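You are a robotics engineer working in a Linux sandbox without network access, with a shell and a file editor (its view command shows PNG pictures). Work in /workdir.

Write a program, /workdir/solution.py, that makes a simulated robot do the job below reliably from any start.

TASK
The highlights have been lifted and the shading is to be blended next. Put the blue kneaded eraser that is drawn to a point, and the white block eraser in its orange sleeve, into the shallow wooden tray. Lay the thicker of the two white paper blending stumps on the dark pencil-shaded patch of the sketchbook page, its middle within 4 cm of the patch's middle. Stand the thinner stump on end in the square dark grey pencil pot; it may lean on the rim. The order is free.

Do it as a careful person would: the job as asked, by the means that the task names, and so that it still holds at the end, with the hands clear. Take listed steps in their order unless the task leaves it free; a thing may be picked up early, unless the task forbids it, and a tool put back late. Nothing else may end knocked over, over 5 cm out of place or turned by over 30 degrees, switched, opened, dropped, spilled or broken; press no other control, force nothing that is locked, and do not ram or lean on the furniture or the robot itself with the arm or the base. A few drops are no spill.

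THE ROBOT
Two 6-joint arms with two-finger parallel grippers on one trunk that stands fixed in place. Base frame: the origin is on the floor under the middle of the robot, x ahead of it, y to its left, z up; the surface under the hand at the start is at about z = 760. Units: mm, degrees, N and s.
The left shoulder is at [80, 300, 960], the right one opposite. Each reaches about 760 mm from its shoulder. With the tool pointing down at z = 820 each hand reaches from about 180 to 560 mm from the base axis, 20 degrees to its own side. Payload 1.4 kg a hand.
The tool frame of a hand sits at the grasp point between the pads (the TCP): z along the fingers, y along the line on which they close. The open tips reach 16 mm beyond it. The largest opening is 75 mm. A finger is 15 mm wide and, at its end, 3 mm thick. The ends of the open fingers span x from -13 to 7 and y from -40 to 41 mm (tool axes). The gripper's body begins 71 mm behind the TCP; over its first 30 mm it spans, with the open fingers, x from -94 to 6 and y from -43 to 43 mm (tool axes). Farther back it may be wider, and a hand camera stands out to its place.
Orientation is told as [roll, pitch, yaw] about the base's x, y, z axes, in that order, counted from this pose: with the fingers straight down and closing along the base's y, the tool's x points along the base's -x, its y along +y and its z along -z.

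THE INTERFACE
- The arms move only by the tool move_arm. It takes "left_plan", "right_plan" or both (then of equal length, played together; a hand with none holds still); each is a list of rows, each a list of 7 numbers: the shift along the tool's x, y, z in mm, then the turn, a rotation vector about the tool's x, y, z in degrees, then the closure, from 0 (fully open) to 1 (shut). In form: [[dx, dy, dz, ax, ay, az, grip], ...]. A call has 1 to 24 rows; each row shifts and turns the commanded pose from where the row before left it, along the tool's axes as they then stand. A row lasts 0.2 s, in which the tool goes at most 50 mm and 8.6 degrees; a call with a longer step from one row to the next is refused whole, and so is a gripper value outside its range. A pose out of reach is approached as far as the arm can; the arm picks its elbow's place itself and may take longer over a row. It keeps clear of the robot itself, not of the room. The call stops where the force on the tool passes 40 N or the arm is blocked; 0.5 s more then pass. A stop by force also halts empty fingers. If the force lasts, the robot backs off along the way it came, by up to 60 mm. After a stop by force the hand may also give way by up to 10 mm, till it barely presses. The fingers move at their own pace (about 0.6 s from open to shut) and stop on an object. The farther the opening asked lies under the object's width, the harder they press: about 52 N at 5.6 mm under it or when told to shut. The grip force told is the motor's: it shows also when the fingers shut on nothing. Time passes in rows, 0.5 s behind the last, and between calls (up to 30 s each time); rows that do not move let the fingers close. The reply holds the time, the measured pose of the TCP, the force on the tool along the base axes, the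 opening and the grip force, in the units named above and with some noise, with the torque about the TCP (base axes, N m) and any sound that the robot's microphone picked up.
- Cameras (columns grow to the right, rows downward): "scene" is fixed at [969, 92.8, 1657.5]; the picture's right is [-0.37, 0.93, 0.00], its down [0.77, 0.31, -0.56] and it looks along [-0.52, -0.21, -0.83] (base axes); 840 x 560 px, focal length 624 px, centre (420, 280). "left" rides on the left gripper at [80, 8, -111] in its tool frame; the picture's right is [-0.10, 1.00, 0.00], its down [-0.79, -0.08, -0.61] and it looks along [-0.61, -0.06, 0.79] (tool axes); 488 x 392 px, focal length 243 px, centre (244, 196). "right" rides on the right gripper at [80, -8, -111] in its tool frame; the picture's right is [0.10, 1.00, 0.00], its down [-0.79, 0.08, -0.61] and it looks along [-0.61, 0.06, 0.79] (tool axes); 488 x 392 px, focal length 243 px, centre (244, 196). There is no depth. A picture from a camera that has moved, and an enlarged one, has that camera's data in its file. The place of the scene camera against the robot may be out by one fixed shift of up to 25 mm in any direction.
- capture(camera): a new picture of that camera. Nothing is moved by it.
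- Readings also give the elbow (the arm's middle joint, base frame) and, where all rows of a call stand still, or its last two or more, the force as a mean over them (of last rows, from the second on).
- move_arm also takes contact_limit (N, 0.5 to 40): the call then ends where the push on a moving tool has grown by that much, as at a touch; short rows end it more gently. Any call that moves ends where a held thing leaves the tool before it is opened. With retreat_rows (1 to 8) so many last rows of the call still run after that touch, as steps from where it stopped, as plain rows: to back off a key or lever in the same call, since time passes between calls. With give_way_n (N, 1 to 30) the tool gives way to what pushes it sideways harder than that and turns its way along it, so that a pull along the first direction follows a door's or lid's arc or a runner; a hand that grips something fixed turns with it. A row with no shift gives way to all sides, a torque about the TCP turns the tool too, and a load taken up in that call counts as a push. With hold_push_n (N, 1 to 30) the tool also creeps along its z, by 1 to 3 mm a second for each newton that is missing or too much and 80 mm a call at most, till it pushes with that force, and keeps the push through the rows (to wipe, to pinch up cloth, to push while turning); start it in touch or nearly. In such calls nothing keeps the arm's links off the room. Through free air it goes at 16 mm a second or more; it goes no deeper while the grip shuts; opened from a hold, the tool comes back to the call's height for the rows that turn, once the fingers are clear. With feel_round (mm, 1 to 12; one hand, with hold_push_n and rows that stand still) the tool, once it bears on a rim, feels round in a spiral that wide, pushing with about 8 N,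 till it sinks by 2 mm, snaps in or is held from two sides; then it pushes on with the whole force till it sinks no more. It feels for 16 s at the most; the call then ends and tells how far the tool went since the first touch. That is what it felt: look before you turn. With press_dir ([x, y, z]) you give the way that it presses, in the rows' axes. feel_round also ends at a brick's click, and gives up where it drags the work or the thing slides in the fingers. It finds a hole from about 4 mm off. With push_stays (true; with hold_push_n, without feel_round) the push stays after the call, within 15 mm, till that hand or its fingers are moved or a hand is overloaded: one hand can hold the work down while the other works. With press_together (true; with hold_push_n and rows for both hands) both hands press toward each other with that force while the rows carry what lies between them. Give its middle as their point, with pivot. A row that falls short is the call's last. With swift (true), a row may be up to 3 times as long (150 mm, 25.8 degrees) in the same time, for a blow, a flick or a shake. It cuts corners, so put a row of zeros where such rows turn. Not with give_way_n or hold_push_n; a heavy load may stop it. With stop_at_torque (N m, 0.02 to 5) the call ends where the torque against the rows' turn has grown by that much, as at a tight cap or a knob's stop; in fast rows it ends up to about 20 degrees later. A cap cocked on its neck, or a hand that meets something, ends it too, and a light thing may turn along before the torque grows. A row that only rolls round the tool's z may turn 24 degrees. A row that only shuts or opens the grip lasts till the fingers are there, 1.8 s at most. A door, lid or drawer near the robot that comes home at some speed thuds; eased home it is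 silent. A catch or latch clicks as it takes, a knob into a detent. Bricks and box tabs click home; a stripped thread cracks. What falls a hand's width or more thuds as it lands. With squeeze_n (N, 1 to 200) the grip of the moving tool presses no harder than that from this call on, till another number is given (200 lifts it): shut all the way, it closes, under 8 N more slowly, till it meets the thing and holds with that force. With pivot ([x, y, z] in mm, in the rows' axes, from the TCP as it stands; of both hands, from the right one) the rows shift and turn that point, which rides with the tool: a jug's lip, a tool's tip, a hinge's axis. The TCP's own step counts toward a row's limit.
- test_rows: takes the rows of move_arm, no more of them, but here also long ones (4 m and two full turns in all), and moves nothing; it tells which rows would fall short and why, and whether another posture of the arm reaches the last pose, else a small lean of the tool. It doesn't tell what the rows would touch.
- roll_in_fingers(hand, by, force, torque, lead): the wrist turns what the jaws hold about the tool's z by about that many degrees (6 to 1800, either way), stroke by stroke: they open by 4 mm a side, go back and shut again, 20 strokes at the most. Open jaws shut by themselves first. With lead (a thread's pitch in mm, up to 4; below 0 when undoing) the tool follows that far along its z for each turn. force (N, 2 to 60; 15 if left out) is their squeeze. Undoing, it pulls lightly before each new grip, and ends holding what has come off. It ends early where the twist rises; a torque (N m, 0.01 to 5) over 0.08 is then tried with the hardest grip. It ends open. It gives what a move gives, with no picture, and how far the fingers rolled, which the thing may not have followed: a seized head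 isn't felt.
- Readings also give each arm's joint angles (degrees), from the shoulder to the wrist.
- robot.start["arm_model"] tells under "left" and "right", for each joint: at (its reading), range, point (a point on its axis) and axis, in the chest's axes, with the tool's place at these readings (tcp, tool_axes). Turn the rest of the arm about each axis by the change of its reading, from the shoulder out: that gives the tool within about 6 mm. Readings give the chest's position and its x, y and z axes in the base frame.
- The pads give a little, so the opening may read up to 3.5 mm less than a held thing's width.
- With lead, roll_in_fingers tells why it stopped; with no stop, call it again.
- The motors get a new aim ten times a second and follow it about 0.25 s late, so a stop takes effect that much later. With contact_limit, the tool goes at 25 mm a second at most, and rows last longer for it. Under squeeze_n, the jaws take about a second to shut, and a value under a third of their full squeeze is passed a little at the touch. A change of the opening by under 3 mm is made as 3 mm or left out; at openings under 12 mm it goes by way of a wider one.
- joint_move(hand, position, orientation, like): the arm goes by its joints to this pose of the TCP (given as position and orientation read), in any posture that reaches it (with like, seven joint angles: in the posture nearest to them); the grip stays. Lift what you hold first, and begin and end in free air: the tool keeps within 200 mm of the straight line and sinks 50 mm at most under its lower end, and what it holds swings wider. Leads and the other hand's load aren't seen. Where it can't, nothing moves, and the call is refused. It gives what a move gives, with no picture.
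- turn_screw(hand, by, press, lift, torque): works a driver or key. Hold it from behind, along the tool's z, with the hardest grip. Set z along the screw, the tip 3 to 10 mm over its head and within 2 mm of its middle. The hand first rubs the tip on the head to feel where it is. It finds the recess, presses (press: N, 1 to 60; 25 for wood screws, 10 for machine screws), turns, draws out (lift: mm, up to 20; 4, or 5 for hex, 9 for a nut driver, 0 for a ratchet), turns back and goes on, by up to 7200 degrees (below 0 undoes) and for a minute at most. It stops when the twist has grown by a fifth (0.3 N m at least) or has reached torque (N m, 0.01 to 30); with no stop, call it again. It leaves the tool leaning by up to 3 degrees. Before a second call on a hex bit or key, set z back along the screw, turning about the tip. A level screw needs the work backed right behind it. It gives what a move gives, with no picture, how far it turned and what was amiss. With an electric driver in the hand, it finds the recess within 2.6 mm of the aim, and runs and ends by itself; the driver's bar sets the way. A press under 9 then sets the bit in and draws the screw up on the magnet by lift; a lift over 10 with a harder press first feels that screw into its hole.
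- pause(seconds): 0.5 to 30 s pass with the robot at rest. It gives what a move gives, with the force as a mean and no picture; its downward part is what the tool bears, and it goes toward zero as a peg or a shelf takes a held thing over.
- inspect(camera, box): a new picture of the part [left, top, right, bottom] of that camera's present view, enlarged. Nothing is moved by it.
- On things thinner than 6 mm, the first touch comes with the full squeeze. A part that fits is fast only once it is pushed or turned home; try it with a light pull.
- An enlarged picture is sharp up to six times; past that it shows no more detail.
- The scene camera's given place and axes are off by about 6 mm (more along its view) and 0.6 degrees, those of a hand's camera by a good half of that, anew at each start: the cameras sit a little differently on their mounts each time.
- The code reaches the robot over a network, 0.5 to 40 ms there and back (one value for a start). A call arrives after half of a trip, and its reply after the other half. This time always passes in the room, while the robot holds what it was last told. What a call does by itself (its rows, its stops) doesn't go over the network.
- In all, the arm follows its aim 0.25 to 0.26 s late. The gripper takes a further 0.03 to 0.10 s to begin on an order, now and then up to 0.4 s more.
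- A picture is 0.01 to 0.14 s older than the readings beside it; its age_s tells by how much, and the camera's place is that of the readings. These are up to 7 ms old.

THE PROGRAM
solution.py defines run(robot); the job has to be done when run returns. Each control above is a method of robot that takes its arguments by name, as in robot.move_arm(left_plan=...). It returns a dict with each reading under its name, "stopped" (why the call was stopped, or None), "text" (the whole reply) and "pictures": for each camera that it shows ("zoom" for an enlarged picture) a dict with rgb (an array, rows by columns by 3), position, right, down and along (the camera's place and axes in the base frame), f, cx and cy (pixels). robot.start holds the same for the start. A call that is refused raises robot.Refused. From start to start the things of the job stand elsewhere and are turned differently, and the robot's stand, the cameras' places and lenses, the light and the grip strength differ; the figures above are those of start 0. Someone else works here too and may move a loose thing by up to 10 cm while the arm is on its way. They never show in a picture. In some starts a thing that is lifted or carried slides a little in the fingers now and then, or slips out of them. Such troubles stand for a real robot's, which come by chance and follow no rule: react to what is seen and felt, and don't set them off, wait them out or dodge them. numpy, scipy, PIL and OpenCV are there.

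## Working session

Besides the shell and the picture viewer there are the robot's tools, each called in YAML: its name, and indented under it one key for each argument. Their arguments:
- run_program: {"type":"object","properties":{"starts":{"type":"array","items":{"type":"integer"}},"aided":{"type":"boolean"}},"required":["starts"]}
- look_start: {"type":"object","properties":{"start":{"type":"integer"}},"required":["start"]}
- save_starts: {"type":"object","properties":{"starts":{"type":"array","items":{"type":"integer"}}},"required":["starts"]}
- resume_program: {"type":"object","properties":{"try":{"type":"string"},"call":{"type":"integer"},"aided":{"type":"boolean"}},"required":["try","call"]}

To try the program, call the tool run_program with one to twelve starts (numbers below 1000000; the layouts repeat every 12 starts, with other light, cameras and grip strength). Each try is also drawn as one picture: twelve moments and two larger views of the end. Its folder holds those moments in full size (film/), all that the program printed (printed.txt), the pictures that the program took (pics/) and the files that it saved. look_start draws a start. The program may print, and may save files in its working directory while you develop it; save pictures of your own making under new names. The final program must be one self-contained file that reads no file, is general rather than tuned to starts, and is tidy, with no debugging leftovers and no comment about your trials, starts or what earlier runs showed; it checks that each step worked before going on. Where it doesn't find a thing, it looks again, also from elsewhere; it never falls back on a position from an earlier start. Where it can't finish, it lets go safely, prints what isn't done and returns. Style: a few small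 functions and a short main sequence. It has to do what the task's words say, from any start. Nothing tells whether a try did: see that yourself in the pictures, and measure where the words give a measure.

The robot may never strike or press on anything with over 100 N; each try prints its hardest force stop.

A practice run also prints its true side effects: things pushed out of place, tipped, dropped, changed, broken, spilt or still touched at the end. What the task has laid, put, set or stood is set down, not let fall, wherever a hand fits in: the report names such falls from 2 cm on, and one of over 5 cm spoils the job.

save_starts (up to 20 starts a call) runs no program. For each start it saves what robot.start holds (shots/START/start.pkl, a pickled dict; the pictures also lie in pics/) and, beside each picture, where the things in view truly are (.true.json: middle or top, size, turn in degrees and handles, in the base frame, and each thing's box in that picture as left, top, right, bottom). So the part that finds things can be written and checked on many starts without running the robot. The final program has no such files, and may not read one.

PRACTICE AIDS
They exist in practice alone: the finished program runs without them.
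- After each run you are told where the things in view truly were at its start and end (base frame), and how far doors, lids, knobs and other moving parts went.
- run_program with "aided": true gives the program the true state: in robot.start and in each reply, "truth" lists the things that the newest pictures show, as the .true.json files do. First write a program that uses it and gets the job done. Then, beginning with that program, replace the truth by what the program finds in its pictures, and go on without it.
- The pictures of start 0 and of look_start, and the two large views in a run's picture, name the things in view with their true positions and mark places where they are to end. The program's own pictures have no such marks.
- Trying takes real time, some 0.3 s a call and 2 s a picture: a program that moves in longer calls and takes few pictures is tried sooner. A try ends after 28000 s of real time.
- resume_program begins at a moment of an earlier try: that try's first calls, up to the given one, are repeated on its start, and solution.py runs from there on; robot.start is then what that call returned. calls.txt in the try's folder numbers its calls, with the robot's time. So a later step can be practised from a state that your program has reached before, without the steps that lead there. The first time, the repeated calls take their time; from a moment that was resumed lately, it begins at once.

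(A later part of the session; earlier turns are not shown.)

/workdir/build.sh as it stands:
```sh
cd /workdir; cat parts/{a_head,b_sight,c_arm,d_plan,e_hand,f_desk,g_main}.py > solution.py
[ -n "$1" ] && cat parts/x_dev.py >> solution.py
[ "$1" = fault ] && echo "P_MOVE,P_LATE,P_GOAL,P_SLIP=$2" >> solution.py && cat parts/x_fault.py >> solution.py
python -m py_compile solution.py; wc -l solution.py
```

```bash
cd /workdir && cat parts/f_desk.py parts/g_main.py; cat parts/x_dev.py
```

```text
# ---------------------------------------------------------------- keeping track of the desk

LOOKOUT_JOINTS = [np.array([swing, 12.0, 100.0, 55.0, 90.0, 0.0]) for swing in (-5, 25, 55)]


class Desk:
    """Where the things are, in the frame in which the hands move."""

    def __init__(self, robot):
        self.robot = robot
        self.tint = tint_of(robot.start["pictures"]["scene"])
        page = page_of(View(robot.start["pictures"]["scene"], self.tint))
        self.hands = {side: Hand(robot, side, page, self.tint) for side in MIRROR}
        self.things, self.view, self.outline = {}, None, None
        self.laid, self.arrived = set(), set()  # let go at its goal; seen there
        self.surveyed = set()  # placed by the scene camera alone
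        self.doubted = []  # sightings that have not led to a grip
        self.tried = {name: [] for name in GOALS}  # grips that have not brought a thing to its goal
        self.shift, self.shifts = np.zeros(2), []  # how far the scene camera is out

    def obstacles(self, name):
        filled = name != "thin stump" and "thin stump" in self.arrived
        return [replace(thing, name="filled pot") if thing.name == "pot" and filled else thing
                for thing in self.things.values() if thing.name not in (name, "patch")]

    def overview(self):
        """The scene camera's picture, put together from four enlarged quarters."""
        rows, columns = np.array(self.robot.start["pictures"]["scene"]["rgb"].shape[:2]) // 2
        tiles = [[self.robot.inspect(camera="scene", box=[int(edge) for edge in (left, top, left + columns, top + rows)])
                  ["pictures"]["zoom"] for left in (0, columns)] for top in (0, rows)]
        rgb = np.vstack([np.hstack([tile["rgb"] for tile in row]) for row in tiles])
        return View({**tiles[0][0], "rgb": rgb, "position": tiles[0][0]["position"] + np.append(self.shift, 0)}, self.tint)

    def reframe(self, shift):
        for thing in self.things.values():
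            thing.xy = thing.xy + shift - self.shift
        self.shift = shift

    def settle(self):
        """Go back from what the last posture saw to what all postures agree on."""
        if self.shifts:
            self.reframe(np.median(self.shifts, 0))

    def locate(self, view, name, middle=DESK, reach=400, lenience=1.0):
        """The best sighting of a thing on the table, or None. What is known to be another thing does not count."""
        found = find(view, name, np.append(middle[:2], FLOOR), reach, 4, self.outline)
        if name == "thin stump" and (twin := self.things.get("thick stump")):
            found = [thing for thing in found if (abs(twin.local(thing.xy)) > ([60, 18] if view is self.view else [90, 45])).any()]
        for thing in found:
            if name in GOALS and "headphones" in self.things:
                thing.score *= ramp(norm(thing.xy - self.things["headphones"].xy), 60, 150)
            if view is self.view:
                thing.score *= 0.9 ** sum(other.name == name and norm(other.xy - thing.xy) < 40 for other in self.doubted)
        best = max(found, key=lambda thing: thing.score, default=None)
        return best if best and best.score > LOOKS[name].least * lenience else None

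    def at_goal(self, thing):
        goal = self.things.get(GOALS[thing.name])
        if goal is None or goal.name == "pot":
            return False
        if goal.name == "patch":
            return norm(thing.xy - goal.xy) < 27
        return (abs(goal.local(thing.xy)) < np.array(goal.size[:2]) / 2 - 12).all()

    def survey(self):
        """With the arms out of the way, find every thing and see which have arrived."""
        for hand in self.hands.values():
            with suppress(Setback):
                hand.park()
        self.settle()
        self.view = view = self.overview()
        self.outline = table_outline(view)
        self.surveyed = set()
        for name in ("headphones", "tray", "patch", "pot"):
            self.enter(self.locate(view, name))
        pot = self.things.get("pot")
        filled = bool(pot and self.tried["thin stump"] and pot_is_filled(view, pot))
        if pot:
            view.hide(pot.corners(TABLE, TABLE + pot.size[2]))
        for name, goal in GOALS.items():
            self.things.pop(name, None)
            seen = None
            if name in self.laid and goal != "pot":
                seen = sight(view, replace(self.things[goal], name=name, floor=FLOOR), 75, lenience=0.55)
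            if not (seen and self.at_goal(seen)):
                seen = self.locate(view, name, lenience=1.4 if goal == "pot" and filled and name in self.laid else 1)
            self.enter(seen)
        self.arrived = {name for name, goal in GOALS.items()
                        if (self.at_goal(self.things[name]) if name in self.things else goal == "pot" and filled)}

    def enter(self, seen):
        if seen:
            self.things[seen.name] = seen
            self.surveyed.add(seen.name)

    def is_done(self, name):
        """What fell into its place is laid again, unless it is out of the fingers' way in the pot."""
        return name in self.arrived and (name in self.laid or GOALS[name] == "pot")

    def search(self, name):
        """Look over the table with the hands' cameras for a thing that the scene camera does not show."""
        for hand in self.hands.values():
            for joints in LOOKOUT_JOINTS:
                hand.travel(*pose_for(hand.side, joints))
                view = hand.view()
                for other in self.obstacles(name):
                    if other.size[2] > 50:
                        view.hide(other.corners(TABLE, TABLE + other.size[2]))
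                if seen := self.locate(view, name, hand.position, 300):
                    self.things[name] = seen
                    return
            hand.park()
        self.doubted.clear()
        raise Setback(f"the {name} is nowhere to be seen")

    def check(self, hand, name):
        """Look at a thing with a hand's camera; returns the camera's place if the thing is where it was thought."""
        known, view = self.things[name], hand.view()
        near, best = recognise(view, known), self.locate(view, name, known.xy, 130)
        seen = turned_like(best, known) if best and (near is None or best.score > 1.4 * near.score) else near
        if seen is None:
            raise Setback(f"the {name} is not where it was")
        offset = seen.xy - known.xy
        in_place = norm(offset) < (35 if self.shifts else 50) and abs(seen.yaw - known.yaw) < 25
        if in_place and name in self.surveyed and norm(self.shift + offset) < 60:
            self.reframe(self.shift + offset)
            self.shifts.append(self.shift)
        self.surveyed.discard(name)
        self.things[name] = seen
        return view.origin if in_place else None


# ---------------------------------------------------------------- the job

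SQUEEZE = {"kneaded eraser": 1, "block eraser": 15, "thick stump": 20, "thin stump": 20}  # putty keeps every dent
GAP_WHEN_HELD = {"kneaded eraser": (14.5, 28), "block eraser": (9, 26), "thick stump": (8.8, 14), "thin stump": (4.5, 8.8)}
POT_ENTRY = 116.0  # the foot is looked at once more this far above the pot's floor
POT_CORNER = 42.0  # how far towards a corner the stump is held where it passes the rim
ROUNDS, ATTEMPTS = 2, 5


def places_for(desk, name):
    """Where a thing may end, and from what height it is brought down there."""
    thing, goal = desk.things[name], desk.things[GOALS[name]]
    if goal.name == "pot":
        return standing_places(thing, goal, desk.view.origin), POT_APPROACH
    return goal_places(thing, goal, desk.obstacles(name)), CARRY_HEIGHT


def halfway_places(desk, name):
    """Free places on the cloth from which the thing can be taken to its goal with a plain grip."""
    thing, obstacles = desk.things[name], desk.obstacles(name)
    onward, grip = choose_grip(thing, *places_for(desk, name), obstacles, anywhere=True)
    middles, spots = square(DESK, 300, 25), []
    middles = middles[(desk.outline.find_simplex(middles[:, None, :2] + np.transpose(oval(170, 170))) >= 0).all(-1)]
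    footprint = np.meshgrid(np.linspace(-1, 1, 11) * (thing.size[0] / 2 + 25), np.linspace(-40, 40, 7))
    for yaw in range(0, 360, 20) if grip else ():
        free = np.nan_to_num(cloth(desk.view.prober(middles, heading(yaw), False)(*footprint, 0))).mean(-1)
        position, axes = grip.pose(Thing(name, np.zeros(2), yaw))
        costs = 20 * (1 - free) + strain(grip.side, middles * [1, 1, 0] + position, axes[None], 32, obstacles)
        spots += [(middles[i, :2], yaw + flip, onward + costs[i])
                  for i in np.argsort(costs)[:12] if free[i] > 0.9 for flip in (0, 180)]
    return lying_places(thing, spots, obstacles) if spots else None


def plan(desk, name, failed):
    """A grip for the thing, and places to lay it halfway if its goal is awkward to reach in one go."""
    thing, obstacles = desk.things[name], desk.obstacles(name)
    cost, grip = choose_grip(thing, *places_for(desk, name), obstacles, failed)
    if cost > 3.5 and (halfway := halfway_places(desk, name)):
        detour, other_grip = choose_grip(thing, halfway, CARRY_HEIGHT, obstacles, failed)
        if detour + 0.5 < cost:
            return other_grip, halfway
    if grip is None:
        raise Setback(f"neither hand can take the {name} there")
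    return grip, None


def approach(desk, name):
    """Bring a hand over the thing, planning anew if it has been moved meanwhile."""
    failed = list(desk.tried[name])
    for _ in range(4):
        grip, halfway = plan(desk, name, failed)
        desk.tried[name] = failed + [grip]
        hand = desk.hands[grip.side]
        for other in desk.hands.values():
            if other is not hand:
                other.park()
        hand.travel(*grip.look_pose(desk.things[name]))
        eye = desk.check(hand, name)
        thing = desk.things[name]
        if eye is not None and joint_room(grip.side, *grip.pose(thing)) > 2:
            return hand, grip, eye, halfway
    raise Setback(f"the {name} does not stay within reach")


def pick(hand, thing, grip, eye):
    """Come down over the thing, steering by the hand's camera, feel for what it lies on, and take it."""
    hand.set_gap(thing.size[1] + SPARE_GAP, squeeze_n=SQUEEZE[thing.name])
    confirmed = False
    for height in (75, 45, 24):
        position, axes = grip.pose(thing)
        hand.lower_to(above(hand.side, position, axes, height), axes)
        view = hand.view()
        seen = sight(view, thing, 15, lenience=0.78, aligned=True)
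        if seen and (abs(thing.local(seen.xy)) < [24, 12]).all():
            thing, eye, confirmed = seen, view.origin, True
    if not confirmed:
        raise Setback(f"from close by, the {thing.name} does not show under the fingers")
    error = hand.touch_along(*grip.pose(thing), thing.at(thing.floor + thing.size[2] / 2) - eye)
    thing = replace(thing, xy=thing.xy + error[:2], floor=thing.floor + error[2])
    source = hand.position, hand.axes
    hand.shut()
    if not GAP_WHEN_HELD[thing.name][0] < hand.gap < GAP_WHEN_HELD[thing.name][1]:
        raise Setback(f"the fingers did not close on the {thing.name}")
    middle, axes = held_at(*source, thing)
    hand.load = Load((middle, axes), middle + np.outer(np.linspace(-0.5, 0.5, 7), axes[:, 0] * thing.size[0]), source)
    hand.rise(CARRY_HEIGHT)


def destination(desk, hand, name, places, rise):
    _, position, axes = best_place(hand.side, hand.load.held, places, rise, desk.obstacles(name), hand.axes)
    if position is None:
        raise Setback(f"the hand cannot set the {name} down there")
    return position, axes


def lay(desk, hand, name):
    """Look at the goal from over its near end, and set the thing down on it."""
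    for _ in range(4):
        position, axes = destination(desk, hand, name, *places_for(desk, name))
        lookout = desk.things[GOALS[name]].at(position[2] + CARRY_HEIGHT) + 35 * axes[:, 0] * [1, 1, 0]
        if not np.isfinite(strain(hand.side, lookout, axes, 30, desk.obstacles(name))):
            lookout = position + CARRY_HEIGHT * UP
        hand.travel(lookout, axes, desk.obstacles(name))
        if desk.check(hand, GOALS[name]) is not None:
            return hand.set_down(*destination(desk, hand, name, *places_for(desk, name)), desk.obstacles(name))
    raise Setback(f"the {GOALS[name]} does not stay in place")


def sight_pot(desk, view):
    return sight(view, replace(desk.things["pot"], floor=TABLE), 130, lenience=0.75)


def hover_over_pot(desk, hand, name):
    """Hold the stump upright over the pot; returns the pose that stands it inside, and a view of both."""
    for _ in range(4):
        position, axes = destination(desk, hand, name, *places_for(desk, name))
        hand.travel(position + POT_APPROACH * UP, axes, desk.obstacles(name))
        hand.reach(position + POT_APPROACH * UP, axes)
        known, view = desk.things["pot"], desk.overview()
        if (seen := sight_pot(desk, view)) is None:
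            break
        desk.things["pot"] = seen
        if norm(seen.xy - known.xy) < 15:
            return position + np.append(seen.xy - known.xy, 0), axes, view
    raise Setback("the pot is not where it was")


def stand(desk, hand, name):
    """Steer the stump's foot into the pot by the scene camera, and let go once it bears on the bottom."""
    planned, axes, view = hover_over_pot(desk, hand, name)
    foot, top = sorted(hand.load.points[[0, -1]], key=lambda end: (axes @ end)[2])
    upward = (top - foot) / norm(top - foot)
    position, errors = planned, []
    for height in (POT_APPROACH, POT_ENTRY):
        if height == POT_ENTRY:
            hand.lower_to(position + height * UP, axes)
            view = desk.overview()
            if (seen := sight_pot(desk, view)) and norm(seen.xy - desk.things["pot"].xy) > 20:
                raise Setback("the pot has been moved")
        if (error := foot_error(view, hand.position + hand.axes @ foot, hand.axes @ upward)) is not None:
            errors.append(error)
            position = planned - min(errors, key=lambda error: error[2])  # a dim end may look short, but not long
            hand.reach(position + height * UP, axes)
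    # Let go far from the corner, the stump would topple onto the rim and its foot would skid.
    lean = axes @ upward * [1, 1, 0]
    hand.lower_to(position + 36 * UP, axes)
    hand.touch_along(position, axes, desk.things["pot"].at(TABLE + POT_ENTRY) - view.origin,
                     onward=lean * (POT_CORNER / norm(lean) - SIZES["pot"][2]))
    hand.rise(1)
    hand.let_go()


def transfer(desk, name):
    for needed in (GOALS[name], name):
        if needed not in desk.things:
            desk.search(needed)
    desk.doubted.append(replace(desk.things[name]))
    hand, grip, eye, halfway = approach(desk, name)
    pick(hand, desk.things[name], grip, eye)
    desk.laid.discard(name)
    desk.doubted.clear()
    desk.settle()
    if not halfway and np.isinf(best_place(hand.side, hand.load.held, *places_for(desk, name), desk.obstacles(name))[0]):
        halfway = halfway_places(desk, name)
    if halfway:
        hand.set_down(*destination(desk, hand, name, halfway, CARRY_HEIGHT), desk.obstacles(name))
        desk.tried[name].clear()
    else:
        (stand if GOALS[name] == "pot" else lay)(desk, hand, name)
        desk.laid.add(name)


def back_off(desk, name):
    """After a setback, put back what a hand still holds, and lift it clear."""
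    for hand in desk.hands.values():
        with suppress(Setback):
            if hand.load:
                hand.set_gap(0)
                hand.rise(max(0, TABLE + 140 - (hand.position + hand.load.points @ hand.axes.T)[:, 2].min()))
                hand.set_down(*hand.load.source, desk.obstacles(name))
        with suppress(Setback):
            if hand.load or hand.position[2] < TABLE + 100:
                hand.let_go()


def run(robot):
    desk = Desk(robot)
    desk.survey()
    for _, name, _ in product(range(ROUNDS), GOALS, range(ATTEMPTS)):
        if desk.is_done(name):
            continue
        try:
            transfer(desk, name)
        except Setback as setback:
            print(f"Setback with the {name}: {setback}")
            back_off(desk, name)
        desk.survey()
    for name, goal in GOALS.items():
        print(f"The {name} is at the {goal}." if name in desk.arrived else f"Not done: the {name} is not at the {goal}.")
# dev only
import pickle, sys, time
LOG=[]; LAST={}
NAMES={'kneaded eraser':'pointed kneaded eraser','block eraser':'white block eraser','thick stump':'thick blending stump','thin stump':'thin blending stump','tray':'wooden tool tray','pot':'pencil pot','book':'sketchbook','phone':'mobile phone'}
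DBG=open('dbg.txt','w'); CUR=['']
def dbg(*a): print(len(LOG)-1,*a,file=DBG,flush=True)
def stack():
    f=sys._getframe(2); o=[]
    while f and f.f_code.co_name!='run':
        if f.f_code.co_name[0] not in '<_' and f.f_code.co_name not in('f','w','keep'): o.append(f.f_code.co_name)
        f=f.f_back
    return '/'.join(o[::-1])
class Spy:
    def __init__(s,r): s.r=r; s.start=r.start; s.Refused=r.Refused; s.keep('start',{},r.start)
    def keep(s,n,k,rep):
        T={t['name']:t for t in rep.get('truth') or []}
        for a,b in NAMES.items():
            if b in T:
                t={x:y for x,y in T[b].items() if x not in('name','size')}
                if a in LAST and a!=CUR[0] and norm(np.subtract(t['centre'],LAST[a]['centre']))>4: dbg('MOVED',a,np.subtract(t['centre'],LAST[a]['centre']),stack())
                LAST[a]=t
        LOG.append(dict(call=n,args=k,tag=stack()+':'+CUR[0],truth=dict(LAST),reply={a:b for a,b in rep.items() if a not in('truth','text')}))
        if rep.get('stopped'): dbg('STOP',rep['stopped'],stack())
    def __getattr__(s,n):
        def f(**k):
            rep=getattr(s.r,n)(**k); s.keep(n,k,rep); return rep
        return f
def tell(t):
    if t is None: return 'None'
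    if t.name in LAST:
        T=LAST[t.name]; u=Thing(t.name,np.array(T['centre'][:2]),T.get('yaw',t.yaw)); d=u.local(t.xy)
        return f'{t.name[:5]} {t.score:.2f} ({d[0]:.0f},{d[1]:.0f},{(t.yaw-u.yaw+45)%90-45:.0f})'
    return f'{t.name[:5]} {t.score:.2f} {t.xy.round()} {t.yaw:.0f}'
def wrap(owner,name,after):
    g=getattr(owner,name) if owner else globals()[name]
    def w(*a,**k):
        r=g(*a,**k); after(r,*a,**k); return r
    if owner: setattr(owner,name,w)
    else: globals()[name]=w
wrap(None,'sight',lambda r,v,t,*a,**k: 'recognise' in stack() or dbg(' sight',stack().split('/')[-1],tell(r)))
wrap(None,'recognise',lambda r,v,t: dbg(' recog',tell(r),r and r.floor-FLOOR))
wrap(None,'foot_error',lambda r,v,f,a: dbg(' foot',None if r is None else r.round(),f.round(),LAST.get('thin stump')))
wrap(None,'plan',lambda r,d,n,f: dbg('plan',n,*vars(r[0]).values(),'RELAY' if r[1] else ''))
wrap(Desk,'survey',lambda r,d: dbg('survey',d.shift.round(),sorted(x[:5] for x in d.arrived),'|'.join(tell(t) for t in d.things.values())))
wrap(Hand,'touch_down',lambda r,h,p,a: dbg(' touch',(h.position-p).round(),h.gap))
wrap(None,'pick',lambda r,h,*a: dbg(' gap',h.gap))
_transfer=transfer
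def transfer(desk,name):
    CUR[0]=name
    try: _transfer(desk,name)
    except Setback as e: dbg('SETBACK',e); raise
_run=run
def run(robot):
    try: _run(Spy(robot))
    finally:
        for n in GOALS:
            if n in LAST:
                T=LAST[n]; g=LAST.get(GOALS[n])
                dbg('end',n,Thing('tray',np.array(g['centre'][:2]),g['yaw']).local(T['centre']).round() if g else T['centre'],T['centre'][2],T.get('foot_top_z'))
        pickle.dump(LOG,open('log.pkl','wb'))
```

```bash
cd /workdir && bash build.sh dev && ls runs | tail -3
```

```text
1223 solution.py
036_start2114
036_start2125
036_start2126
```

run_program:
  starts: [2136,2137,2138,2139,2140,2141,2142,2143,2144,2145,2146,2147]
  aided: true

```text
start 2136: the program ran to its end; ended at 375 s after 264 calls; force stops 0; side effects: none; picture: runs/037_start2136/film.png
truly, at the start (base frame, mm): pointed kneaded eraser middle [384.0, -195.0, 772.0]; wooden tool tray middle [338.0, 7.0, 769.0], turned -3.0 degrees; white block eraser middle [468.0, 132.0, 766.0], turned -78.0 degrees; thick blending stump middle [460.0, -320.0, 771.0], turned -180.0 degrees; sketchbook middle [499.0, -314.0, 763.0], turned 179.0 degrees; thin blending stump middle [638.0, 151.0, 764.0], turned -36.0 degrees; pencil pot middle [717.0, 5.0, 809.0], turned 10.0 degrees; phone volume key middle [477.0, -238.0, 771.0], slid to -0.0 (shut 0.0, open 1.0); mobile phone middle [516.0, -199.0, 771.0], turned 179.0 degrees; thin paper sheet middle [555.0, -310.0, 765.0], its own corners [[709.0, -104.0, 764.0], [432.0, -85.0, 765.0], [401.0, -522.0, 765.0], [680.0, -514.0, 765.0]], 100% lying open; yellow pencil middle [680.0, -598.0, 764.0], turned -108.0 degrees; dark green pencil middle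 [701.0, -585.0, 764.0], turned -102.0 degrees; keyed ear cup middle [821.0, -222.0, 800.0], turned to 0.0 degrees (shut 0.0, open 95.0); plain ear cup middle [799.0, -130.0, 801.0], turned to 0.0 degrees (shut 0.0, open 95.0)
truly, at the end (base frame, mm): pointed kneaded eraser middle [290.0, 15.0, 771.0]; wooden tool tray middle [337.0, 8.0, 769.0], turned -4.0 degrees; white block eraser middle [368.0, 6.0, 770.0], turned -18.0 degrees; thick blending stump middle [381.0, -207.0, 771.0], turned -98.0 degrees; sketchbook middle [499.0, -314.0, 763.0], turned 179.0 degrees; thin blending stump middle [745.0, 36.0, 827.0], turned 67.0 degrees; pencil pot middle [720.0, 7.0, 809.0], turned 6.0 degrees; pencil shaving middle [315.0, -473.0, 761.0], turned -180.0 degrees; sketchbook cover middle [482.0, -744.0, 763.0], turned to -0.0 degrees (shut 180.0, open 0.0)
truly, parts that move: phone volume key slides from 0 (shut) to 1 (open) mm: -0 at the start, -0 to -0 on the way, -0 at the end; keyed ear cup turns from 0 (shut) to 95 (open) degrees: 0 at the start, 0 to 0 on the way, 0 at the end; plain ear cup turns from 0 (shut) to 95 (open) degrees: 0 at the start, 0 to 0 on the way, 0 at the end; sketchbook cover turns from 180 (shut) to 0 (open) degrees: 0 at the start, 0 to 0 on the way, -0 at the end; phone power key slides from 0 (shut) to 1 (open) mm: -0 at the start, -0 to -0 on the way, -0 at the end
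The kneaded eraser is at the tray.
The block eraser is at the tray.
The thick stump is at the patch.
The thin stump is at the pot.

start 2137: the program ran to its end; ended at 285 s after 205 calls; force stops 0; side effects: none; picture: runs/037_start2137/film.png
truly, at the start (base frame, mm): pointed kneaded eraser middle [384.0, -195.0, 772.0]; wooden tool tray middle [387.0, 6.0, 769.0], turned -160.0 degrees; white block eraser middle [440.0, 185.0, 766.0], turned -153.0 degrees; thick blending stump middle [460.0, -320.0, 771.0], turned -180.0 degrees; sketchbook middle [499.0, -314.0, 763.0], turned 179.0 degrees; thin blending stump middle [420.0, 240.0, 764.0], turned 8.0 degrees; pencil pot middle [584.0, 50.0, 809.0], turned 125.0 degrees; phone volume key middle [477.0, -238.0, 771.0], slid to -0.0 (shut 0.0, open 1.0); mobile phone middle [516.0, -199.0, 771.0], turned 179.0 degrees; thin paper sheet middle [555.0, -310.0, 765.0], its own corners [[709.0, -104.0, 764.0], [432.0, -85.0, 765.0], [401.0, -522.0, 765.0], [680.0, -514.0, 765.0]], 100% lying open; yellow pencil middle [680.0, -598.0, 764.0], turned -108.0 degrees; dark green pencil middle [701.0, -585.0, 764.0], turned -102.0 degrees; keyed ear cup middle [821.0, -222.0, 800.0], turned to 0.0 degrees (shut 0.0, open 95.0); plain ear cup middle [799.0, -130.0, 801.0], turned to 0.0 degrees (shut 0.0, open 95.0)
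truly, at the end (base frame, mm): pointed kneaded eraser middle [352.0, 1.0, 771.0]; wooden tool tray middle [385.0, 10.0, 769.0], turned -160.0 degrees; white block eraser middle [416.0, 24.0, 770.0], turned -144.0 degrees; thick blending stump middle [387.0, -207.0, 771.0], turned -97.0 degrees; sketchbook middle [499.0, -314.0, 763.0], turned 179.0 degrees; thin blending stump middle [622.0, 43.0, 828.0], turned -4.0 degrees; pencil pot middle [584.0, 50.0, 809.0], turned 126.0 degrees; pencil shaving middle [315.0, -473.0, 761.0], turned -180.0 degrees; sketchbook cover middle [482.0, -744.0, 763.0], turned to -0.0 degrees (shut 180.0, open 0.0)
truly, parts that move: phone volume key slides from 0 (shut) to 1 (open) mm: -0 at the start, -0 to -0 on the way, -0 at the end; keyed ear cup turns from 0 (shut) to 95 (open) degrees: 0 at the start, 0 to 0 on the way, 0 at the end; plain ear cup turns from 0 (shut) to 95 (open) degrees: 0 at the start, 0 to 0 on the way, 0 at the end; sketchbook cover turns from 180 (shut) to 0 (open) degrees: 0 at the start, 0 to 0 on the way, -0 at the end; phone power key slides from 0 (shut) to 1 (open) mm: -0 at the start, -0 to -0 on the way, -0 at the end
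The kneaded eraser is at the tray.
The block eraser is at the tray.
The thick stump is at the patch.
The thin stump is at the pot.

start 2138: the program ran to its end; ended at 399 s after 268 calls; force stops 0; side effects: none; picture: runs/037_start2138/film.png
truly, at the start (base frame, mm): pointed kneaded eraser middle [334.0, -195.0, 772.0]; wooden tool tray middle [361.0, 20.0, 769.0], turned 177.0 degrees; white block eraser middle [393.0, 166.0, 766.0], turned -122.0 degrees; thick blending stump middle [410.0, -320.0, 771.0], turned -180.0 degrees; sketchbook middle [449.0, -314.0, 763.0], turned 179.0 degrees; thin blending stump middle [525.0, 109.0, 764.0], turned 10.0 degrees; pencil pot middle [557.0, 22.0, 809.0], turned -121.0 degrees; phone volume key middle [427.0, -238.0, 771.0], slid to -0.0 (shut 0.0, open 1.0); phone power key middle [427.0, -210.0, 771.0], slid to -0.0 (shut 0.0, open 1.0); thin paper sheet middle [505.0, -310.0, 765.0], its own corners [[659.0, -104.0, 764.0], [382.0, -85.0, 765.0], [351.0, -522.0, 765.0], [630.0, -514.0, 765.0]], 100% lying open; mobile phone middle [466.0, -199.0, 771.0], turned 179.0 degrees; plain wooden pencil middle [674.0, -439.0, 763.0], turned 85.0 degrees; round kneaded eraser middle [729.0, -396.0, 769.0]; clear wrapper middle [733.0, -402.0, 761.0], its own corners [[752.0, -386.0, 760.0], [714.0, -377.0, 760.0], [715.0, -419.0, 761.0], [756.0, -423.0, 762.0]], 100% lying open; headphones power key middle [761.0, -202.0, 831.0], slid to -0.0 (shut 0.0, open 1.0); keyed ear cup middle [771.0, -222.0, 800.0], turned to 0.0 degrees (shut 0.0, open 95.0)
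truly, at the end (base frame, mm): pointed kneaded eraser middle [319.0, 33.0, 771.0]; wooden tool tray middle [362.0, 19.0, 769.0], turned 177.0 degrees; white block eraser middle [406.0, 18.0, 770.0], turned -144.0 degrees; thick blending stump middle [332.0, -207.0, 771.0], turned -100.0 degrees; sketchbook middle [449.0, -314.0, 763.0], turned 179.0 degrees; thin blending stump middle [562.0, 56.0, 828.0], turned -122.0 degrees; pencil pot middle [559.0, 27.0, 809.0], turned -125.0 degrees; sketchbook cover middle [432.0, -744.0, 763.0], turned to -0.0 degrees (shut 180.0, open 0.0)
truly, parts that move: phone volume key slides from 0 (shut) to 1 (open) mm: -0 at the start, -0 to -0 on the way, -0 at the end; phone power key slides from 0 (shut) to 1 (open) mm: -0 at the start, -0 to -0 on the way, -0 at the end; headphones power key slides from 0 (shut) to 1 (open) mm: -0 at the start, -0 to -0 on the way, -0 at the end; keyed ear cup turns from 0 (shut) to 95 (open) degrees: 0 at the start, 0 to 0 on the way, 0 at the end; sketchbook cover turns from 180 (shut) to 0 (open) degrees: 0 at the start, 0 to 0 on the way, -0 at the end; plain ear cup turns from 0 (shut) to 95 (open) degrees: 0 at the start, 0 to 0 on the way, 0 at the end
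Setback with the thin stump: a pose is out of reach
The kneaded eraser is at the tray.
The block eraser is at the tray.
The thick stump is at the patch.
The thin stump is at the pot.

start 2139: the program ran to its end; ended at 311 s after 218 calls; force stops 0; side effects: none; picture: runs/037_start2139/film.png
truly, at the start (base frame, mm): pointed kneaded eraser middle [384.0, -145.0, 772.0]; wooden tool tray middle [370.0, 74.0, 769.0], turned -37.0 degrees; white block eraser middle [428.0, 275.0, 766.0], turned 58.0 degrees; thick blending stump middle [460.0, -270.0, 771.0], turned -180.0 degrees; sketchbook middle [499.0, -264.0, 763.0], turned 179.0 degrees; thin blending stump middle [519.0, 221.0, 764.0], turned -73.0 degrees; pencil pot middle [628.0, 69.0, 809.0], turned -22.0 degrees; phone volume key middle [477.0, -188.0, 771.0], slid to -0.0 (shut 0.0, open 1.0); thin paper sheet middle [555.0, -260.0, 765.0], its own corners [[709.0, -54.0, 764.0], [432.0, -35.0, 765.0], [401.0, -472.0, 765.0], [680.0, -464.0, 765.0]], 100% lying open; mobile phone middle [516.0, -149.0, 771.0], turned 179.0 degrees; plain wooden pencil middle [724.0, -389.0, 763.0], turned 85.0 degrees; yellow pencil middle [680.0, -548.0, 764.0], turned -108.0 degrees; dark green pencil middle [701.0, -535.0, 764.0], turned -102.0 degrees; clear wrapper middle [783.0, -352.0, 761.0], its own corners [[802.0, -336.0, 760.0], [764.0, -327.0, 760.0], [765.0, -369.0, 761.0], [806.0, -373.0, 762.0]], 100% lying open; sketchbook cover middle [482.0, -694.0, 763.0], turned to 0.0 degrees (shut 180.0, open 0.0)
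truly, at the end (base frame, mm): pointed kneaded eraser middle [331.0, 95.0, 771.0]; wooden tool tray middle [370.0, 75.0, 769.0], turned -37.0 degrees; white block eraser middle [396.0, 58.0, 770.0], turned -23.0 degrees; thick blending stump middle [381.0, -149.0, 771.0], turned -99.0 degrees; sketchbook middle [499.0, -264.0, 763.0], turned 179.0 degrees; thin blending stump middle [596.0, 54.0, 826.0], turned 10.0 degrees; pencil pot middle [627.0, 69.0, 809.0], turned -23.0 degrees; sketchbook cover middle [482.0, -694.0, 763.0], turned to -0.0 degrees (shut 180.0, open 0.0)
truly, parts that move: phone volume key slides from 0 (shut) to 1 (open) mm: -0 at the start, -0 to -0 on the way, -0 at the end; sketchbook cover turns from 180 (shut) to 0 (open) degrees: 0 at the start, 0 to 0 on the way, -0 at the end; plain ear cup turns from 0 (shut) to 95 (open) degrees: 0 at the start, 0 to 0 on the way, 0 at the end; keyed ear cup turns from 0 (shut) to 95 (open) degrees: 0 at the start, 0 to 0 on the way, 0 at the end; phone power key slides from 0 (shut) to 1 (open) mm: -0 at the start, -0 to -0 on the way, -0 at the end
The kneaded eraser is at the tray.
The block eraser is at the tray.
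The thick stump is at the patch.
The thin stump is at the pot.

start 2140: the program ran to its end; ended at 529 s after 325 calls; force stops 0; side effects: none; picture: runs/037_start2140/film.png
truly, at the start (base frame, mm): pointed kneaded eraser middle [613.0, 102.0, 773.0]; wooden tool tray middle [462.0, -117.0, 769.0], turned 82.0 degrees; white block eraser middle [330.0, -84.0, 766.0], turned -16.0 degrees; thick blending stump middle [685.0, -25.0, 771.0], turned 178.0 degrees; sketchbook middle [724.0, -20.0, 763.0], turned 177.0 degrees; thin blending stump middle [223.0, -17.0, 764.0], turned 106.0 degrees; pencil pot middle [439.0, 175.0, 809.0], turned -91.0 degrees; plain ear cup middle [580.0, 299.0, 801.0], turned to 0.0 degrees (shut 0.0, open 95.0); folding headphones middle [618.0, 312.0, 784.0], turned -90.0 degrees; keyed ear cup middle [672.0, 321.0, 800.0], turned to 0.0 degrees (shut 0.0, open 95.0); sketchbook cover middle [693.0, -450.0, 755.0], turned to -2.0 degrees (shut 180.0, open 0.0); mobile phone middle [745.0, 94.0, 771.0], turned 177.0 degrees; eraser case lid middle [697.0, 580.0, 787.0], turned to -0.0 degrees (shut 0.0, open 120.0); eraser case middle [700.0, 580.0, 773.0], turned -90.0 degrees
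truly, at the end (base frame, mm): pointed kneaded eraser middle [471.0, -68.0, 771.0]; wooden tool tray middle [464.0, -116.0, 769.0], turned 82.0 degrees; white block eraser middle [461.0, -149.0, 770.0], turned -84.0 degrees; thick blending stump middle [613.0, 92.0, 771.0], turned -150.0 degrees; sketchbook middle [724.0, -20.0, 763.0], turned 177.0 degrees; thin blending stump middle [465.0, 149.0, 827.0], turned 129.0 degrees; pencil pot middle [439.0, 175.0, 809.0], turned -91.0 degrees
truly, parts that move: plain ear cup turns from 0 (shut) to 95 (open) degrees: 0 at the start, 0 to 0 on the way, 0 at the end; keyed ear cup turns from 0 (shut) to 95 (open) degrees: 0 at the start, 0 to 0 on the way, 0 at the end; sketchbook cover turns from 180 (shut) to 0 (open) degrees: -2 at the start, -2 to -2 on the way, -2 at the end; eraser case lid turns from 0 (shut) to 120 (open) degrees: -0 at the start, -0 to -0 on the way, -0 at the end; phone volume key slides from 0 (shut) to 1 (open) mm: -0 at the start, -0 to -0 on the way, -0 at the end; phone power key slides from 0 (shut) to 1 (open) mm: -0 at the start, -0 to -0 on the way, -0 at the end; headphones power key slides from 0 (shut) to 1 (open) mm: -0 at the start, -0 to -0 on the way, -0 at the end
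Setback with the thick stump: a pose is out of reach
Setback with the thick stump: a pose is out of reach
Setback with the thick stump: a pose is out of reach
Setback with the thick stump: a pose is out of reach
The kneaded eraser is at the tray.
The block eraser is at the tray.
The thick stump is at the patch.
The thin stump is at the pot.

start 2141: the program ran to its end; ended at 380 s after 233 calls; force stops 0; side effects: none; picture: runs/037_start2141/film.png
truly, at the start (base frame, mm): pointed kneaded eraser middle [384.0, -145.0, 772.0]; wooden tool tray middle [420.0, 30.0, 769.0], turned -180.0 degrees; white block eraser middle [427.0, 144.0, 766.0], turned -76.0 degrees; thick blending stump middle [460.0, -270.0, 771.0], turned 180.0 degrees; sketchbook middle [499.0, -264.0, 763.0], turned 179.0 degrees; thin blending stump middle [519.0, 163.0, 764.0], turned 57.0 degrees; pencil pot middle [625.0, 118.0, 809.0], turned 105.0 degrees; phone volume key middle [477.0, -188.0, 771.0], slid to -0.0 (shut 0.0, open 1.0); phone power key middle [477.0, -160.0, 771.0], slid to -0.0 (shut 0.0, open 1.0); thin paper sheet middle [555.0, -260.0, 765.0], its own corners [[709.0, -54.0, 764.0], [432.0, -35.0, 765.0], [401.0, -472.0, 765.0], [680.0, -464.0, 765.0]], 100% lying open; mobile phone middle [516.0, -149.0, 771.0], turned 179.0 degrees; plain wooden pencil middle [724.0, -389.0, 763.0], turned 85.0 degrees; yellow pencil middle [680.0, -548.0, 764.0], turned -108.0 degrees; dark green pencil middle [701.0, -535.0, 764.0], turned -102.0 degrees; round kneaded eraser middle [779.0, -346.0, 769.0]; clear wrapper middle [783.0, -352.0, 761.0], its own corners [[802.0, -336.0, 760.0], [764.0, -327.0, 760.0], [765.0, -369.0, 761.0], [806.0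, -373.0, 762.0]], 100% lying open
truly, at the end (base frame, mm): pointed kneaded eraser middle [383.0, 32.0, 771.0]; wooden tool tray middle [420.0, 31.0, 769.0], turned 180.0 degrees; white block eraser middle [466.0, 32.0, 770.0], turned -140.0 degrees; thick blending stump middle [388.0, -165.0, 771.0], turned -101.0 degrees; sketchbook middle [499.0, -264.0, 763.0], turned 179.0 degrees; thin blending stump middle [657.0, 101.0, 826.0], turned 150.0 degrees; pencil pot middle [627.0, 117.0, 809.0], turned 106.0 degrees; sketchbook cover middle [482.0, -694.0, 763.0], turned to -0.0 degrees (shut 180.0, open 0.0)
truly, parts that move: phone volume key slides from 0 (shut) to 1 (open) mm: -0 at the start, -0 to -0 on the way, -0 at the end; phone power key slides from 0 (shut) to 1 (open) mm: -0 at the start, -0 to -0 on the way, -0 at the end; sketchbook cover turns from 180 (shut) to 0 (open) degrees: 0 at the start, 0 to 0 on the way, -0 at the end; plain ear cup turns from 0 (shut) to 95 (open) degrees: 0 at the start, 0 to 0 on the way, 0 at the end; keyed ear cup turns from 0 (shut) to 95 (open) degrees: 0 at the start, 0 to 0 on the way, 0 at the end
Setback with the thin stump: the thin stump is not where it was
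Setback with the thin stump: the thin stump is not where it was
Setback with the thin stump: the thin stump is not where it was
The kneaded eraser is at the tray.
The block eraser is at the tray.
The thick stump is at the patch.
The thin stump is at the pot.

start 2142: the program ran to its end; ended at 302 s after 215 calls; force stops 0; side effects: none; picture: runs/037_start2142/film.png
truly, at the start (base frame, mm): pointed kneaded eraser middle [384.0, -145.0, 772.0]; wooden tool tray middle [404.0, 52.0, 769.0], turned 176.0 degrees; white block eraser middle [443.0, 251.0, 766.0], turned -96.0 degrees; thick blending stump middle [460.0, -270.0, 771.0], turned -180.0 degrees; sketchbook middle [499.0, -264.0, 763.0], turned 179.0 degrees; thin blending stump middle [530.0, 212.0, 764.0], turned -88.0 degrees; pencil pot middle [594.0, 79.0, 809.0], turned 168.0 degrees; phone volume key middle [477.0, -188.0, 771.0], slid to -0.0 (shut 0.0, open 1.0); thin paper sheet middle [555.0, -260.0, 765.0], its own corners [[709.0, -54.0, 764.0], [432.0, -35.0, 765.0], [401.0, -472.0, 765.0], [680.0, -464.0, 765.0]], 100% lying open; mobile phone middle [516.0, -149.0, 771.0], turned 179.0 degrees; plain wooden pencil middle [724.0, -389.0, 763.0], turned 85.0 degrees; yellow pencil middle [680.0, -548.0, 764.0], turned -108.0 degrees; dark green pencil middle [701.0, -535.0, 764.0], turned -102.0 degrees; round kneaded eraser middle [779.0, -346.0, 769.0]; clear wrapper middle [783.0, -352.0, 761.0], its own corners [[802.0, -336.0, 760.0], [764.0, -327.0, 760.0], [765.0, -369.0, 761.0], [806.0, -373.0, 762.0]], 100% lying open; sketchbook cover middle [482.0, -694.0, 763.0], turned to 0.0 degrees (shut 180.0, open 0.0)
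truly, at the end (base frame, mm): pointed kneaded eraser middle [361.0, 48.0, 771.0]; wooden tool tray middle [403.0, 52.0, 769.0], turned 177.0 degrees; white block eraser middle [440.0, 48.0, 770.0], turned -169.0 degrees; thick blending stump middle [370.0, -160.0, 771.0], turned -95.0 degrees; sketchbook middle [499.0, -264.0, 763.0], turned 179.0 degrees; thin blending stump middle [625.0, 99.0, 827.0], turned -146.0 degrees; pencil pot middle [594.0, 79.0, 809.0], turned 168.0 degrees; sketchbook cover middle [482.0, -694.0, 763.0], turned to -0.0 degrees (shut 180.0, open 0.0)
truly, parts that move: phone volume key slides from 0 (shut) to 1 (open) mm: -0 at the start, -0 to -0 on the way, -0 at the end; sketchbook cover turns from 180 (shut) to 0 (open) degrees: 0 at the start, 0 to 0 on the way, -0 at the end; plain ear cup turns from 0 (shut) to 95 (open) degrees: 0 at the start, 0 to 0 on the way, 0 at the end; headphones power key slides from 0 (shut) to 1 (open) mm: -0 at the start, -0 to -0 on the way, -0 at the end; keyed ear cup turns from 0 (shut) to 95 (open) degrees: 0 at the start, 0 to 0 on the way, 0 at the end; phone power key slides from 0 (shut) to 1 (open) mm: -0 at the start, -0 to -0 on the way, -0 at the end
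The kneaded eraser is at the tray.
The block eraser is at the tray.
The thick stump is at the patch.
The thin stump is at the pot.

start 2143: the program ran to its end; ended at 373 s after 257 calls; force stops 0; side effects: none; picture: runs/037_start2143/film.png
truly, at the start (base frame, mm): pointed kneaded eraser middle [384.0, -195.0, 772.0]; wooden tool tray middle [365.0, 71.0, 769.0], turned 13.0 degrees; white block eraser middle [483.0, 194.0, 766.0], turned -166.0 degrees; thick blending stump middle [460.0, -320.0, 771.0], turned -180.0 degrees; sketchbook middle [499.0, -314.0, 763.0], turned 179.0 degrees; thin blending stump middle [599.0, 174.0, 764.0], turned 132.0 degrees; pencil pot middle [626.0, 11.0, 809.0], turned -176.0 degrees; phone volume key middle [477.0, -238.0, 771.0], slid to -0.0 (shut 0.0, open 1.0); mobile phone middle [516.0, -199.0, 771.0], turned 179.0 degrees; thin paper sheet middle [555.0, -310.0, 765.0], its own corners [[709.0, -104.0, 764.0], [432.0, -85.0, 765.0], [401.0, -522.0, 765.0], [680.0, -514.0, 765.0]], 100% lying open; yellow pencil middle [680.0, -598.0, 764.0], turned -108.0 degrees; dark green pencil middle [701.0, -585.0, 764.0], turned -102.0 degrees; keyed ear cup middle [821.0, -222.0, 800.0], turned to 0.0 degrees (shut 0.0, open 95.0); plain ear cup middle [799.0, -130.0, 801.0], turned to 0.0 degrees (shut 0.0, open 95.0)
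truly, at the end (base frame, mm): pointed kneaded eraser middle [317.0, 66.0, 771.0]; wooden tool tray middle [361.0, 75.0, 769.0], turned 13.0 degrees; white block eraser middle [402.0, 90.0, 770.0], turned -168.0 degrees; thick blending stump middle [379.0, -200.0, 771.0], turned -99.0 degrees; sketchbook middle [499.0, -314.0, 763.0], turned 179.0 degrees; thin blending stump middle [651.0, 39.0, 827.0], turned -129.0 degrees; pencil pot middle [626.0, 11.0, 809.0], turned -176.0 degrees; sketchbook cover middle [482.0, -744.0, 763.0], turned to -0.0 degrees (shut 180.0, open 0.0)
truly, parts that move: phone volume key slides from 0 (shut) to 1 (open) mm: -0 at the start, -0 to -0 on the way, -0 at the end; keyed ear cup turns from 0 (shut) to 95 (open) degrees: 0 at the start, 0 to 0 on the way, 0 at the end; plain ear cup turns from 0 (shut) to 95 (open) degrees: 0 at the start, 0 to 0 on the way, 0 at the end; sketchbook cover turns from 180 (shut) to 0 (open) degrees: 0 at the start, 0 to 0 on the way, -0 at the end; phone power key slides from 0 (shut) to 1 (open) mm: -0 at the start, -0 to -0 on the way, -0 at the end
The kneaded eraser is at the tray.
The block eraser is at the tray.
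The thick stump is at the patch.
The thin stump is at the pot.

start 2144: the program ran to its end; ended at 369 s after 255 calls; force stops 0; side effects: none; picture: runs/037_start2144/film.png
truly, at the start (base frame, mm): pointed kneaded eraser middle [384.0, -145.0, 772.0]; wooden tool tray middle [355.0, 65.0, 769.0], turned 11.0 degrees; white block eraser middle [382.0, 234.0, 766.0], turned -79.0 degrees; thick blending stump middle [460.0, -270.0, 771.0], turned -180.0 degrees; sketchbook middle [499.0, -264.0, 763.0], turned 179.0 degrees; thin blending stump middle [572.0, 232.0, 764.0], turned -163.0 degrees; pencil pot middle [724.0, 71.0, 809.0], turned -84.0 degrees; phone volume key middle [477.0, -188.0, 771.0], slid to -0.0 (shut 0.0, open 1.0); thin paper sheet middle [555.0, -260.0, 765.0], its own corners [[709.0, -54.0, 764.0], [432.0, -35.0, 765.0], [401.0, -472.0, 765.0], [680.0, -464.0, 765.0]], 100% lying open; mobile phone middle [516.0, -149.0, 771.0], turned 179.0 degrees; plain wooden pencil middle [724.0, -389.0, 763.0], turned 85.0 degrees; yellow pencil middle [680.0, -548.0, 764.0], turned -108.0 degrees; dark green pencil middle [701.0, -535.0, 764.0], turned -102.0 degrees; sketchbook cover middle [482.0, -694.0, 763.0], turned to 0.0 degrees (shut 180.0, open 0.0); white eraser chip middle [752.0, -116.0, 762.0], turned -180.0 degrees
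truly, at the end (base frame, mm): pointed kneaded eraser middle [318.0, 49.0, 771.0]; wooden tool tray middle [355.0, 64.0, 769.0], turned 11.0 degrees; white block eraser middle [387.0, 60.0, 770.0], turned -6.0 degrees; thick blending stump middle [385.0, -155.0, 771.0], turned -98.0 degrees; sketchbook middle [499.0, -264.0, 763.0], turned 179.0 degrees; thin blending stump middle [748.0, 98.0, 827.0], turned -119.0 degrees; pencil pot middle [724.0, 71.0, 809.0], turned -84.0 degrees; sketchbook cover middle [482.0, -694.0, 763.0], turned to -0.0 degrees (shut 180.0, open 0.0)
truly, parts that move: phone volume key slides from 0 (shut) to 1 (open) mm: -0 at the start, -0 to -0 on the way, -0 at the end; sketchbook cover turns from 180 (shut) to 0 (open) degrees: 0 at the start, 0 to 0 on the way, -0 at the end; plain ear cup turns from 0 (shut) to 95 (open) degrees: 0 at the start, 0 to 0 on the way, 0 at the end; keyed ear cup turns from 0 (shut) to 95 (open) degrees: 0 at the start, 0 to 0 on the way, 0 at the end; phone power key slides from 0 (shut) to 1 (open) mm: -0 at the start, -0 to -0 on the way, -0 at the end
The kneaded eraser is at the tray.
The block eraser is at the tray.
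The thick stump is at the patch.
The thin stump is at the pot.

start 2145: the program ran to its end; ended at 449 s after 296 calls; force stops 0; side effects: none; picture: runs/037_start2145/film.png
truly, at the start (base frame, mm): pointed kneaded eraser middle [536.0, -127.0, 772.0]; wooden tool tray middle [333.0, 16.0, 769.0], turned -13.0 degrees; white block eraser middle [415.0, 188.0, 766.0], turned 78.0 degrees; thick blending stump middle [417.0, -211.0, 771.0], turned 94.0 degrees; sketchbook middle [426.0, -249.0, 763.0], turned 93.0 degrees; thin blending stump middle [495.0, 172.0, 764.0], turned 120.0 degrees; pencil pot middle [688.0, 51.0, 809.0], turned -178.0 degrees; thin paper sheet middle [433.0, -306.0, 765.0], its own corners [[649.0, -444.0, 764.0], [649.0, -167.0, 765.0], [211.0, -167.0, 765.0], [239.0, -444.0, 765.0]], 100% lying open; mobile phone middle [542.0, -259.0, 771.0], turned 93.0 degrees; plain wooden pencil middle [674.0, -439.0, 763.0], turned 85.0 degrees; white eraser chip middle [702.0, -166.0, 762.0], turned -180.0 degrees; round kneaded eraser middle [729.0, -396.0, 769.0]; clear wrapper middle [733.0, -402.0, 761.0], its own corners [[752.0, -386.0, 760.0], [714.0, -377.0, 760.0], [715.0, -419.0, 761.0], [756.0, -423.0, 762.0]], 100% lying open; keyed ear cup middle [771.0, -222.0, 800.0], turned to 0.0 degrees (shut 0.0, open 95.0); yellow pencil middle [630.0, -598.0, 764.0], turned -108.0 degrees; dark green pencil middle [651.0, -585.0, 764.0], turned -102.0 degrees
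truly, at the end (base frame, mm): pointed kneaded eraser middle [380.0, 10.0, 771.0]; wooden tool tray middle [335.0, 19.0, 769.0], turned -12.0 degrees; white block eraser middle [306.0, 26.0, 770.0], turned 150.0 degrees; thick blending stump middle [527.0, -128.0, 771.0], turned -4.0 degrees; sketchbook middle [426.0, -250.0, 763.0], turned 93.0 degrees; thin blending stump middle [716.0, 78.0, 827.0], turned -130.0 degrees; pencil pot middle [689.0, 51.0, 809.0], turned -178.0 degrees; thin paper sheet middle [434.0, -307.0, 765.0], its own corners [[651.0, -445.0, 764.0], [650.0, -167.0, 765.0], [212.0, -168.0, 765.0], [240.0, -446.0, 764.0]], 100% lying open
truly, parts that move: keyed ear cup turns from 0 (shut) to 95 (open) degrees: 0 at the start, 0 to 0 on the way, 0 at the end; plain ear cup turns from 0 (shut) to 95 (open) degrees: 0 at the start, 0 to 0 on the way, 0 at the end; phone volume key slides from 0 (shut) to 1 (open) mm: -0 at the start, -0 to -0 on the way, -0 at the end; phone power key slides from 0 (shut) to 1 (open) mm: -0 at the start, -0 to -0 on the way, -0 at the end; sketchbook cover turns from 180 (shut) to 0 (open) degrees: -2 at the start, -2 to -2 on the way, -2 at the end; headphones power key slides from 0 (shut) to 1 (open) mm: -0 at the start, -0 to -0 on the way, -0 at the end
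The kneaded eraser is at the tray.
The block eraser is at the tray.
The thick stump is at the patch.
The thin stump is at the pot.

start 2146: the program ran to its end; ended at 371 s after 253 calls; force stops 0; side effects: none; picture: runs/037_start2146/film.png
truly, at the start (base frame, mm): pointed kneaded eraser middle [384.0, -95.0, 772.0]; wooden tool tray middle [436.0, 92.0, 769.0], turned 1.0 degrees; white block eraser middle [392.0, 249.0, 766.0], turned 127.0 degrees; thick blending stump middle [460.0, -220.0, 771.0], turned -180.0 degrees; sketchbook middle [499.0, -214.0, 763.0], turned 179.0 degrees; thin blending stump middle [471.0, 248.0, 764.0], turned 66.0 degrees; pencil pot middle [683.0, 173.0, 809.0], turned -69.0 degrees; phone volume key middle [477.0, -138.0, 771.0], slid to -0.0 (shut 0.0, open 1.0); thin paper sheet middle [555.0, -210.0, 765.0], its own corners [[709.0, -4.0, 764.0], [432.0, 15.0, 765.0], [401.0, -422.0, 765.0], [680.0, -414.0, 765.0]], 100% lying open; mobile phone middle [516.0, -99.0, 771.0], turned 179.0 degrees; sketchbook cover middle [482.0, -644.0, 763.0], turned to 0.0 degrees (shut 180.0, open 0.0)
truly, at the end (base frame, mm): pointed kneaded eraser middle [393.0, 92.0, 771.0]; wooden tool tray middle [435.0, 90.0, 769.0], turned 0.0 degrees; white block eraser middle [468.0, 90.0, 770.0], turned 168.0 degrees; thick blending stump middle [383.0, -113.0, 771.0], turned -100.0 degrees; sketchbook middle [499.0, -214.0, 763.0], turned 179.0 degrees; thin blending stump middle [723.0, 158.0, 828.0], turned -17.0 degrees; pencil pot middle [686.0, 172.0, 809.0], turned -66.0 degrees; sketchbook cover middle [482.0, -644.0, 763.0], turned to -0.0 degrees (shut 180.0, open 0.0)
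truly, parts that move: phone volume key slides from 0 (shut) to 1 (open) mm: -0 at the start, -0 to -0 on the way, -0 at the end; sketchbook cover turns from 180 (shut) to 0 (open) degrees: 0 at the start, 0 to 0 on the way, -0 at the end; plain ear cup turns from 0 (shut) to 95 (open) degrees: 0 at the start, 0 to 0 on the way, 0 at the end; keyed ear cup turns from 0 (shut) to 95 (open) degrees: 0 at the start, 0 to 0 on the way, 0 at the end; phone power key slides from 0 (shut) to 1 (open) mm: -0 at the start, -0 to -0 on the way, -0 at the end
Setback with the kneaded eraser: the hand cannot set the kneaded eraser down there
The kneaded eraser is at the tray.
The block eraser is at the tray.
The thick stump is at the patch.
The thin stump is at the pot.

start 2147: the program ran to its end; ended at 308 s after 210 calls; force stops 0; side effects: none; picture: runs/037_start2147/film.png
truly, at the start (base frame, mm): pointed kneaded eraser middle [334.0, -95.0, 772.0]; wooden tool tray middle [352.0, 100.0, 769.0], turned 168.0 degrees; white block eraser middle [322.0, 255.0, 766.0], turned -96.0 degrees; thick blending stump middle [410.0, -220.0, 771.0], turned -180.0 degrees; sketchbook middle [449.0, -214.0, 763.0], turned 179.0 degrees; thin blending stump middle [418.0, 259.0, 764.0], turned -67.0 degrees; pencil pot middle [705.0, 109.0, 809.0], turned -42.0 degrees; thin paper sheet middle [505.0, -210.0, 765.0], its own corners [[659.0, -4.0, 764.0], [382.0, 15.0, 765.0], [351.0, -422.0, 765.0], [630.0, -414.0, 765.0]], 100% lying open; phone volume key middle [427.0, -138.0, 771.0], slid to -0.0 (shut 0.0, open 1.0); phone power key middle [427.0, -110.0, 771.0], slid to -0.0 (shut 0.0, open 1.0); mobile phone middle [466.0, -99.0, 771.0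], turned 179.0 degrees; plain wooden pencil middle [674.0, -339.0, 763.0], turned 85.0 degrees; yellow pencil middle [630.0, -498.0, 764.0], turned -108.0 degrees; dark green pencil middle [651.0, -485.0, 764.0], turned -102.0 degrees; round kneaded eraser middle [729.0, -296.0, 769.0]; clear wrapper middle [733.0, -302.0, 761.0], its own corners [[752.0, -286.0, 760.0], [714.0, -277.0, 760.0], [715.0, -319.0, 761.0], [756.0, -323.0, 762.0]], 100% lying open
truly, at the end (base frame, mm): pointed kneaded eraser middle [311.0, 107.0, 771.0]; wooden tool tray middle [352.0, 99.0, 769.0], turned 168.0 degrees; white block eraser middle [388.0, 91.0, 770.0], turned -29.0 degrees; thick blending stump middle [331.0, -104.0, 771.0], turned -98.0 degrees; sketchbook middle [449.0, -214.0, 763.0], turned 179.0 degrees; thin blending stump middle [744.0, 111.0, 828.0], turned 3.0 degrees; pencil pot middle [705.0, 109.0, 809.0], turned -42.0 degrees; sketchbook cover middle [432.0, -644.0, 763.0], turned to -0.0 degrees (shut 180.0, open 0.0)
truly, parts that move: phone volume key slides from 0 (shut) to 1 (open) mm: -0 at the start, -0 to -0 on the way, -0 at the end; phone power key slides from 0 (shut) to 1 (open) mm: -0 at the start, -0 to -0 on the way, -0 at the end; sketchbook cover turns from 180 (shut) to 0 (open) degrees: 0 at the start, 0 to 0 on the way, -0 at the end; headphones power key slides from 0 (shut) to 1 (open) mm: -0 at the start, -0 to -0 on the way, -0 at the end; plain ear cup turns from 0 (shut) to 95 (open) degrees: 0 at the start, 0 to 0 on the way, 0 at the end; keyed ear cup turns from 0 (shut) to 95 (open) degrees: 0 at the start, 0 to 0 on the way, 0 at the end
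The kneaded eraser is at the tray.
The block eraser is at the tray.
The thick stump is at the patch.
The thin stump is at the pot.
```

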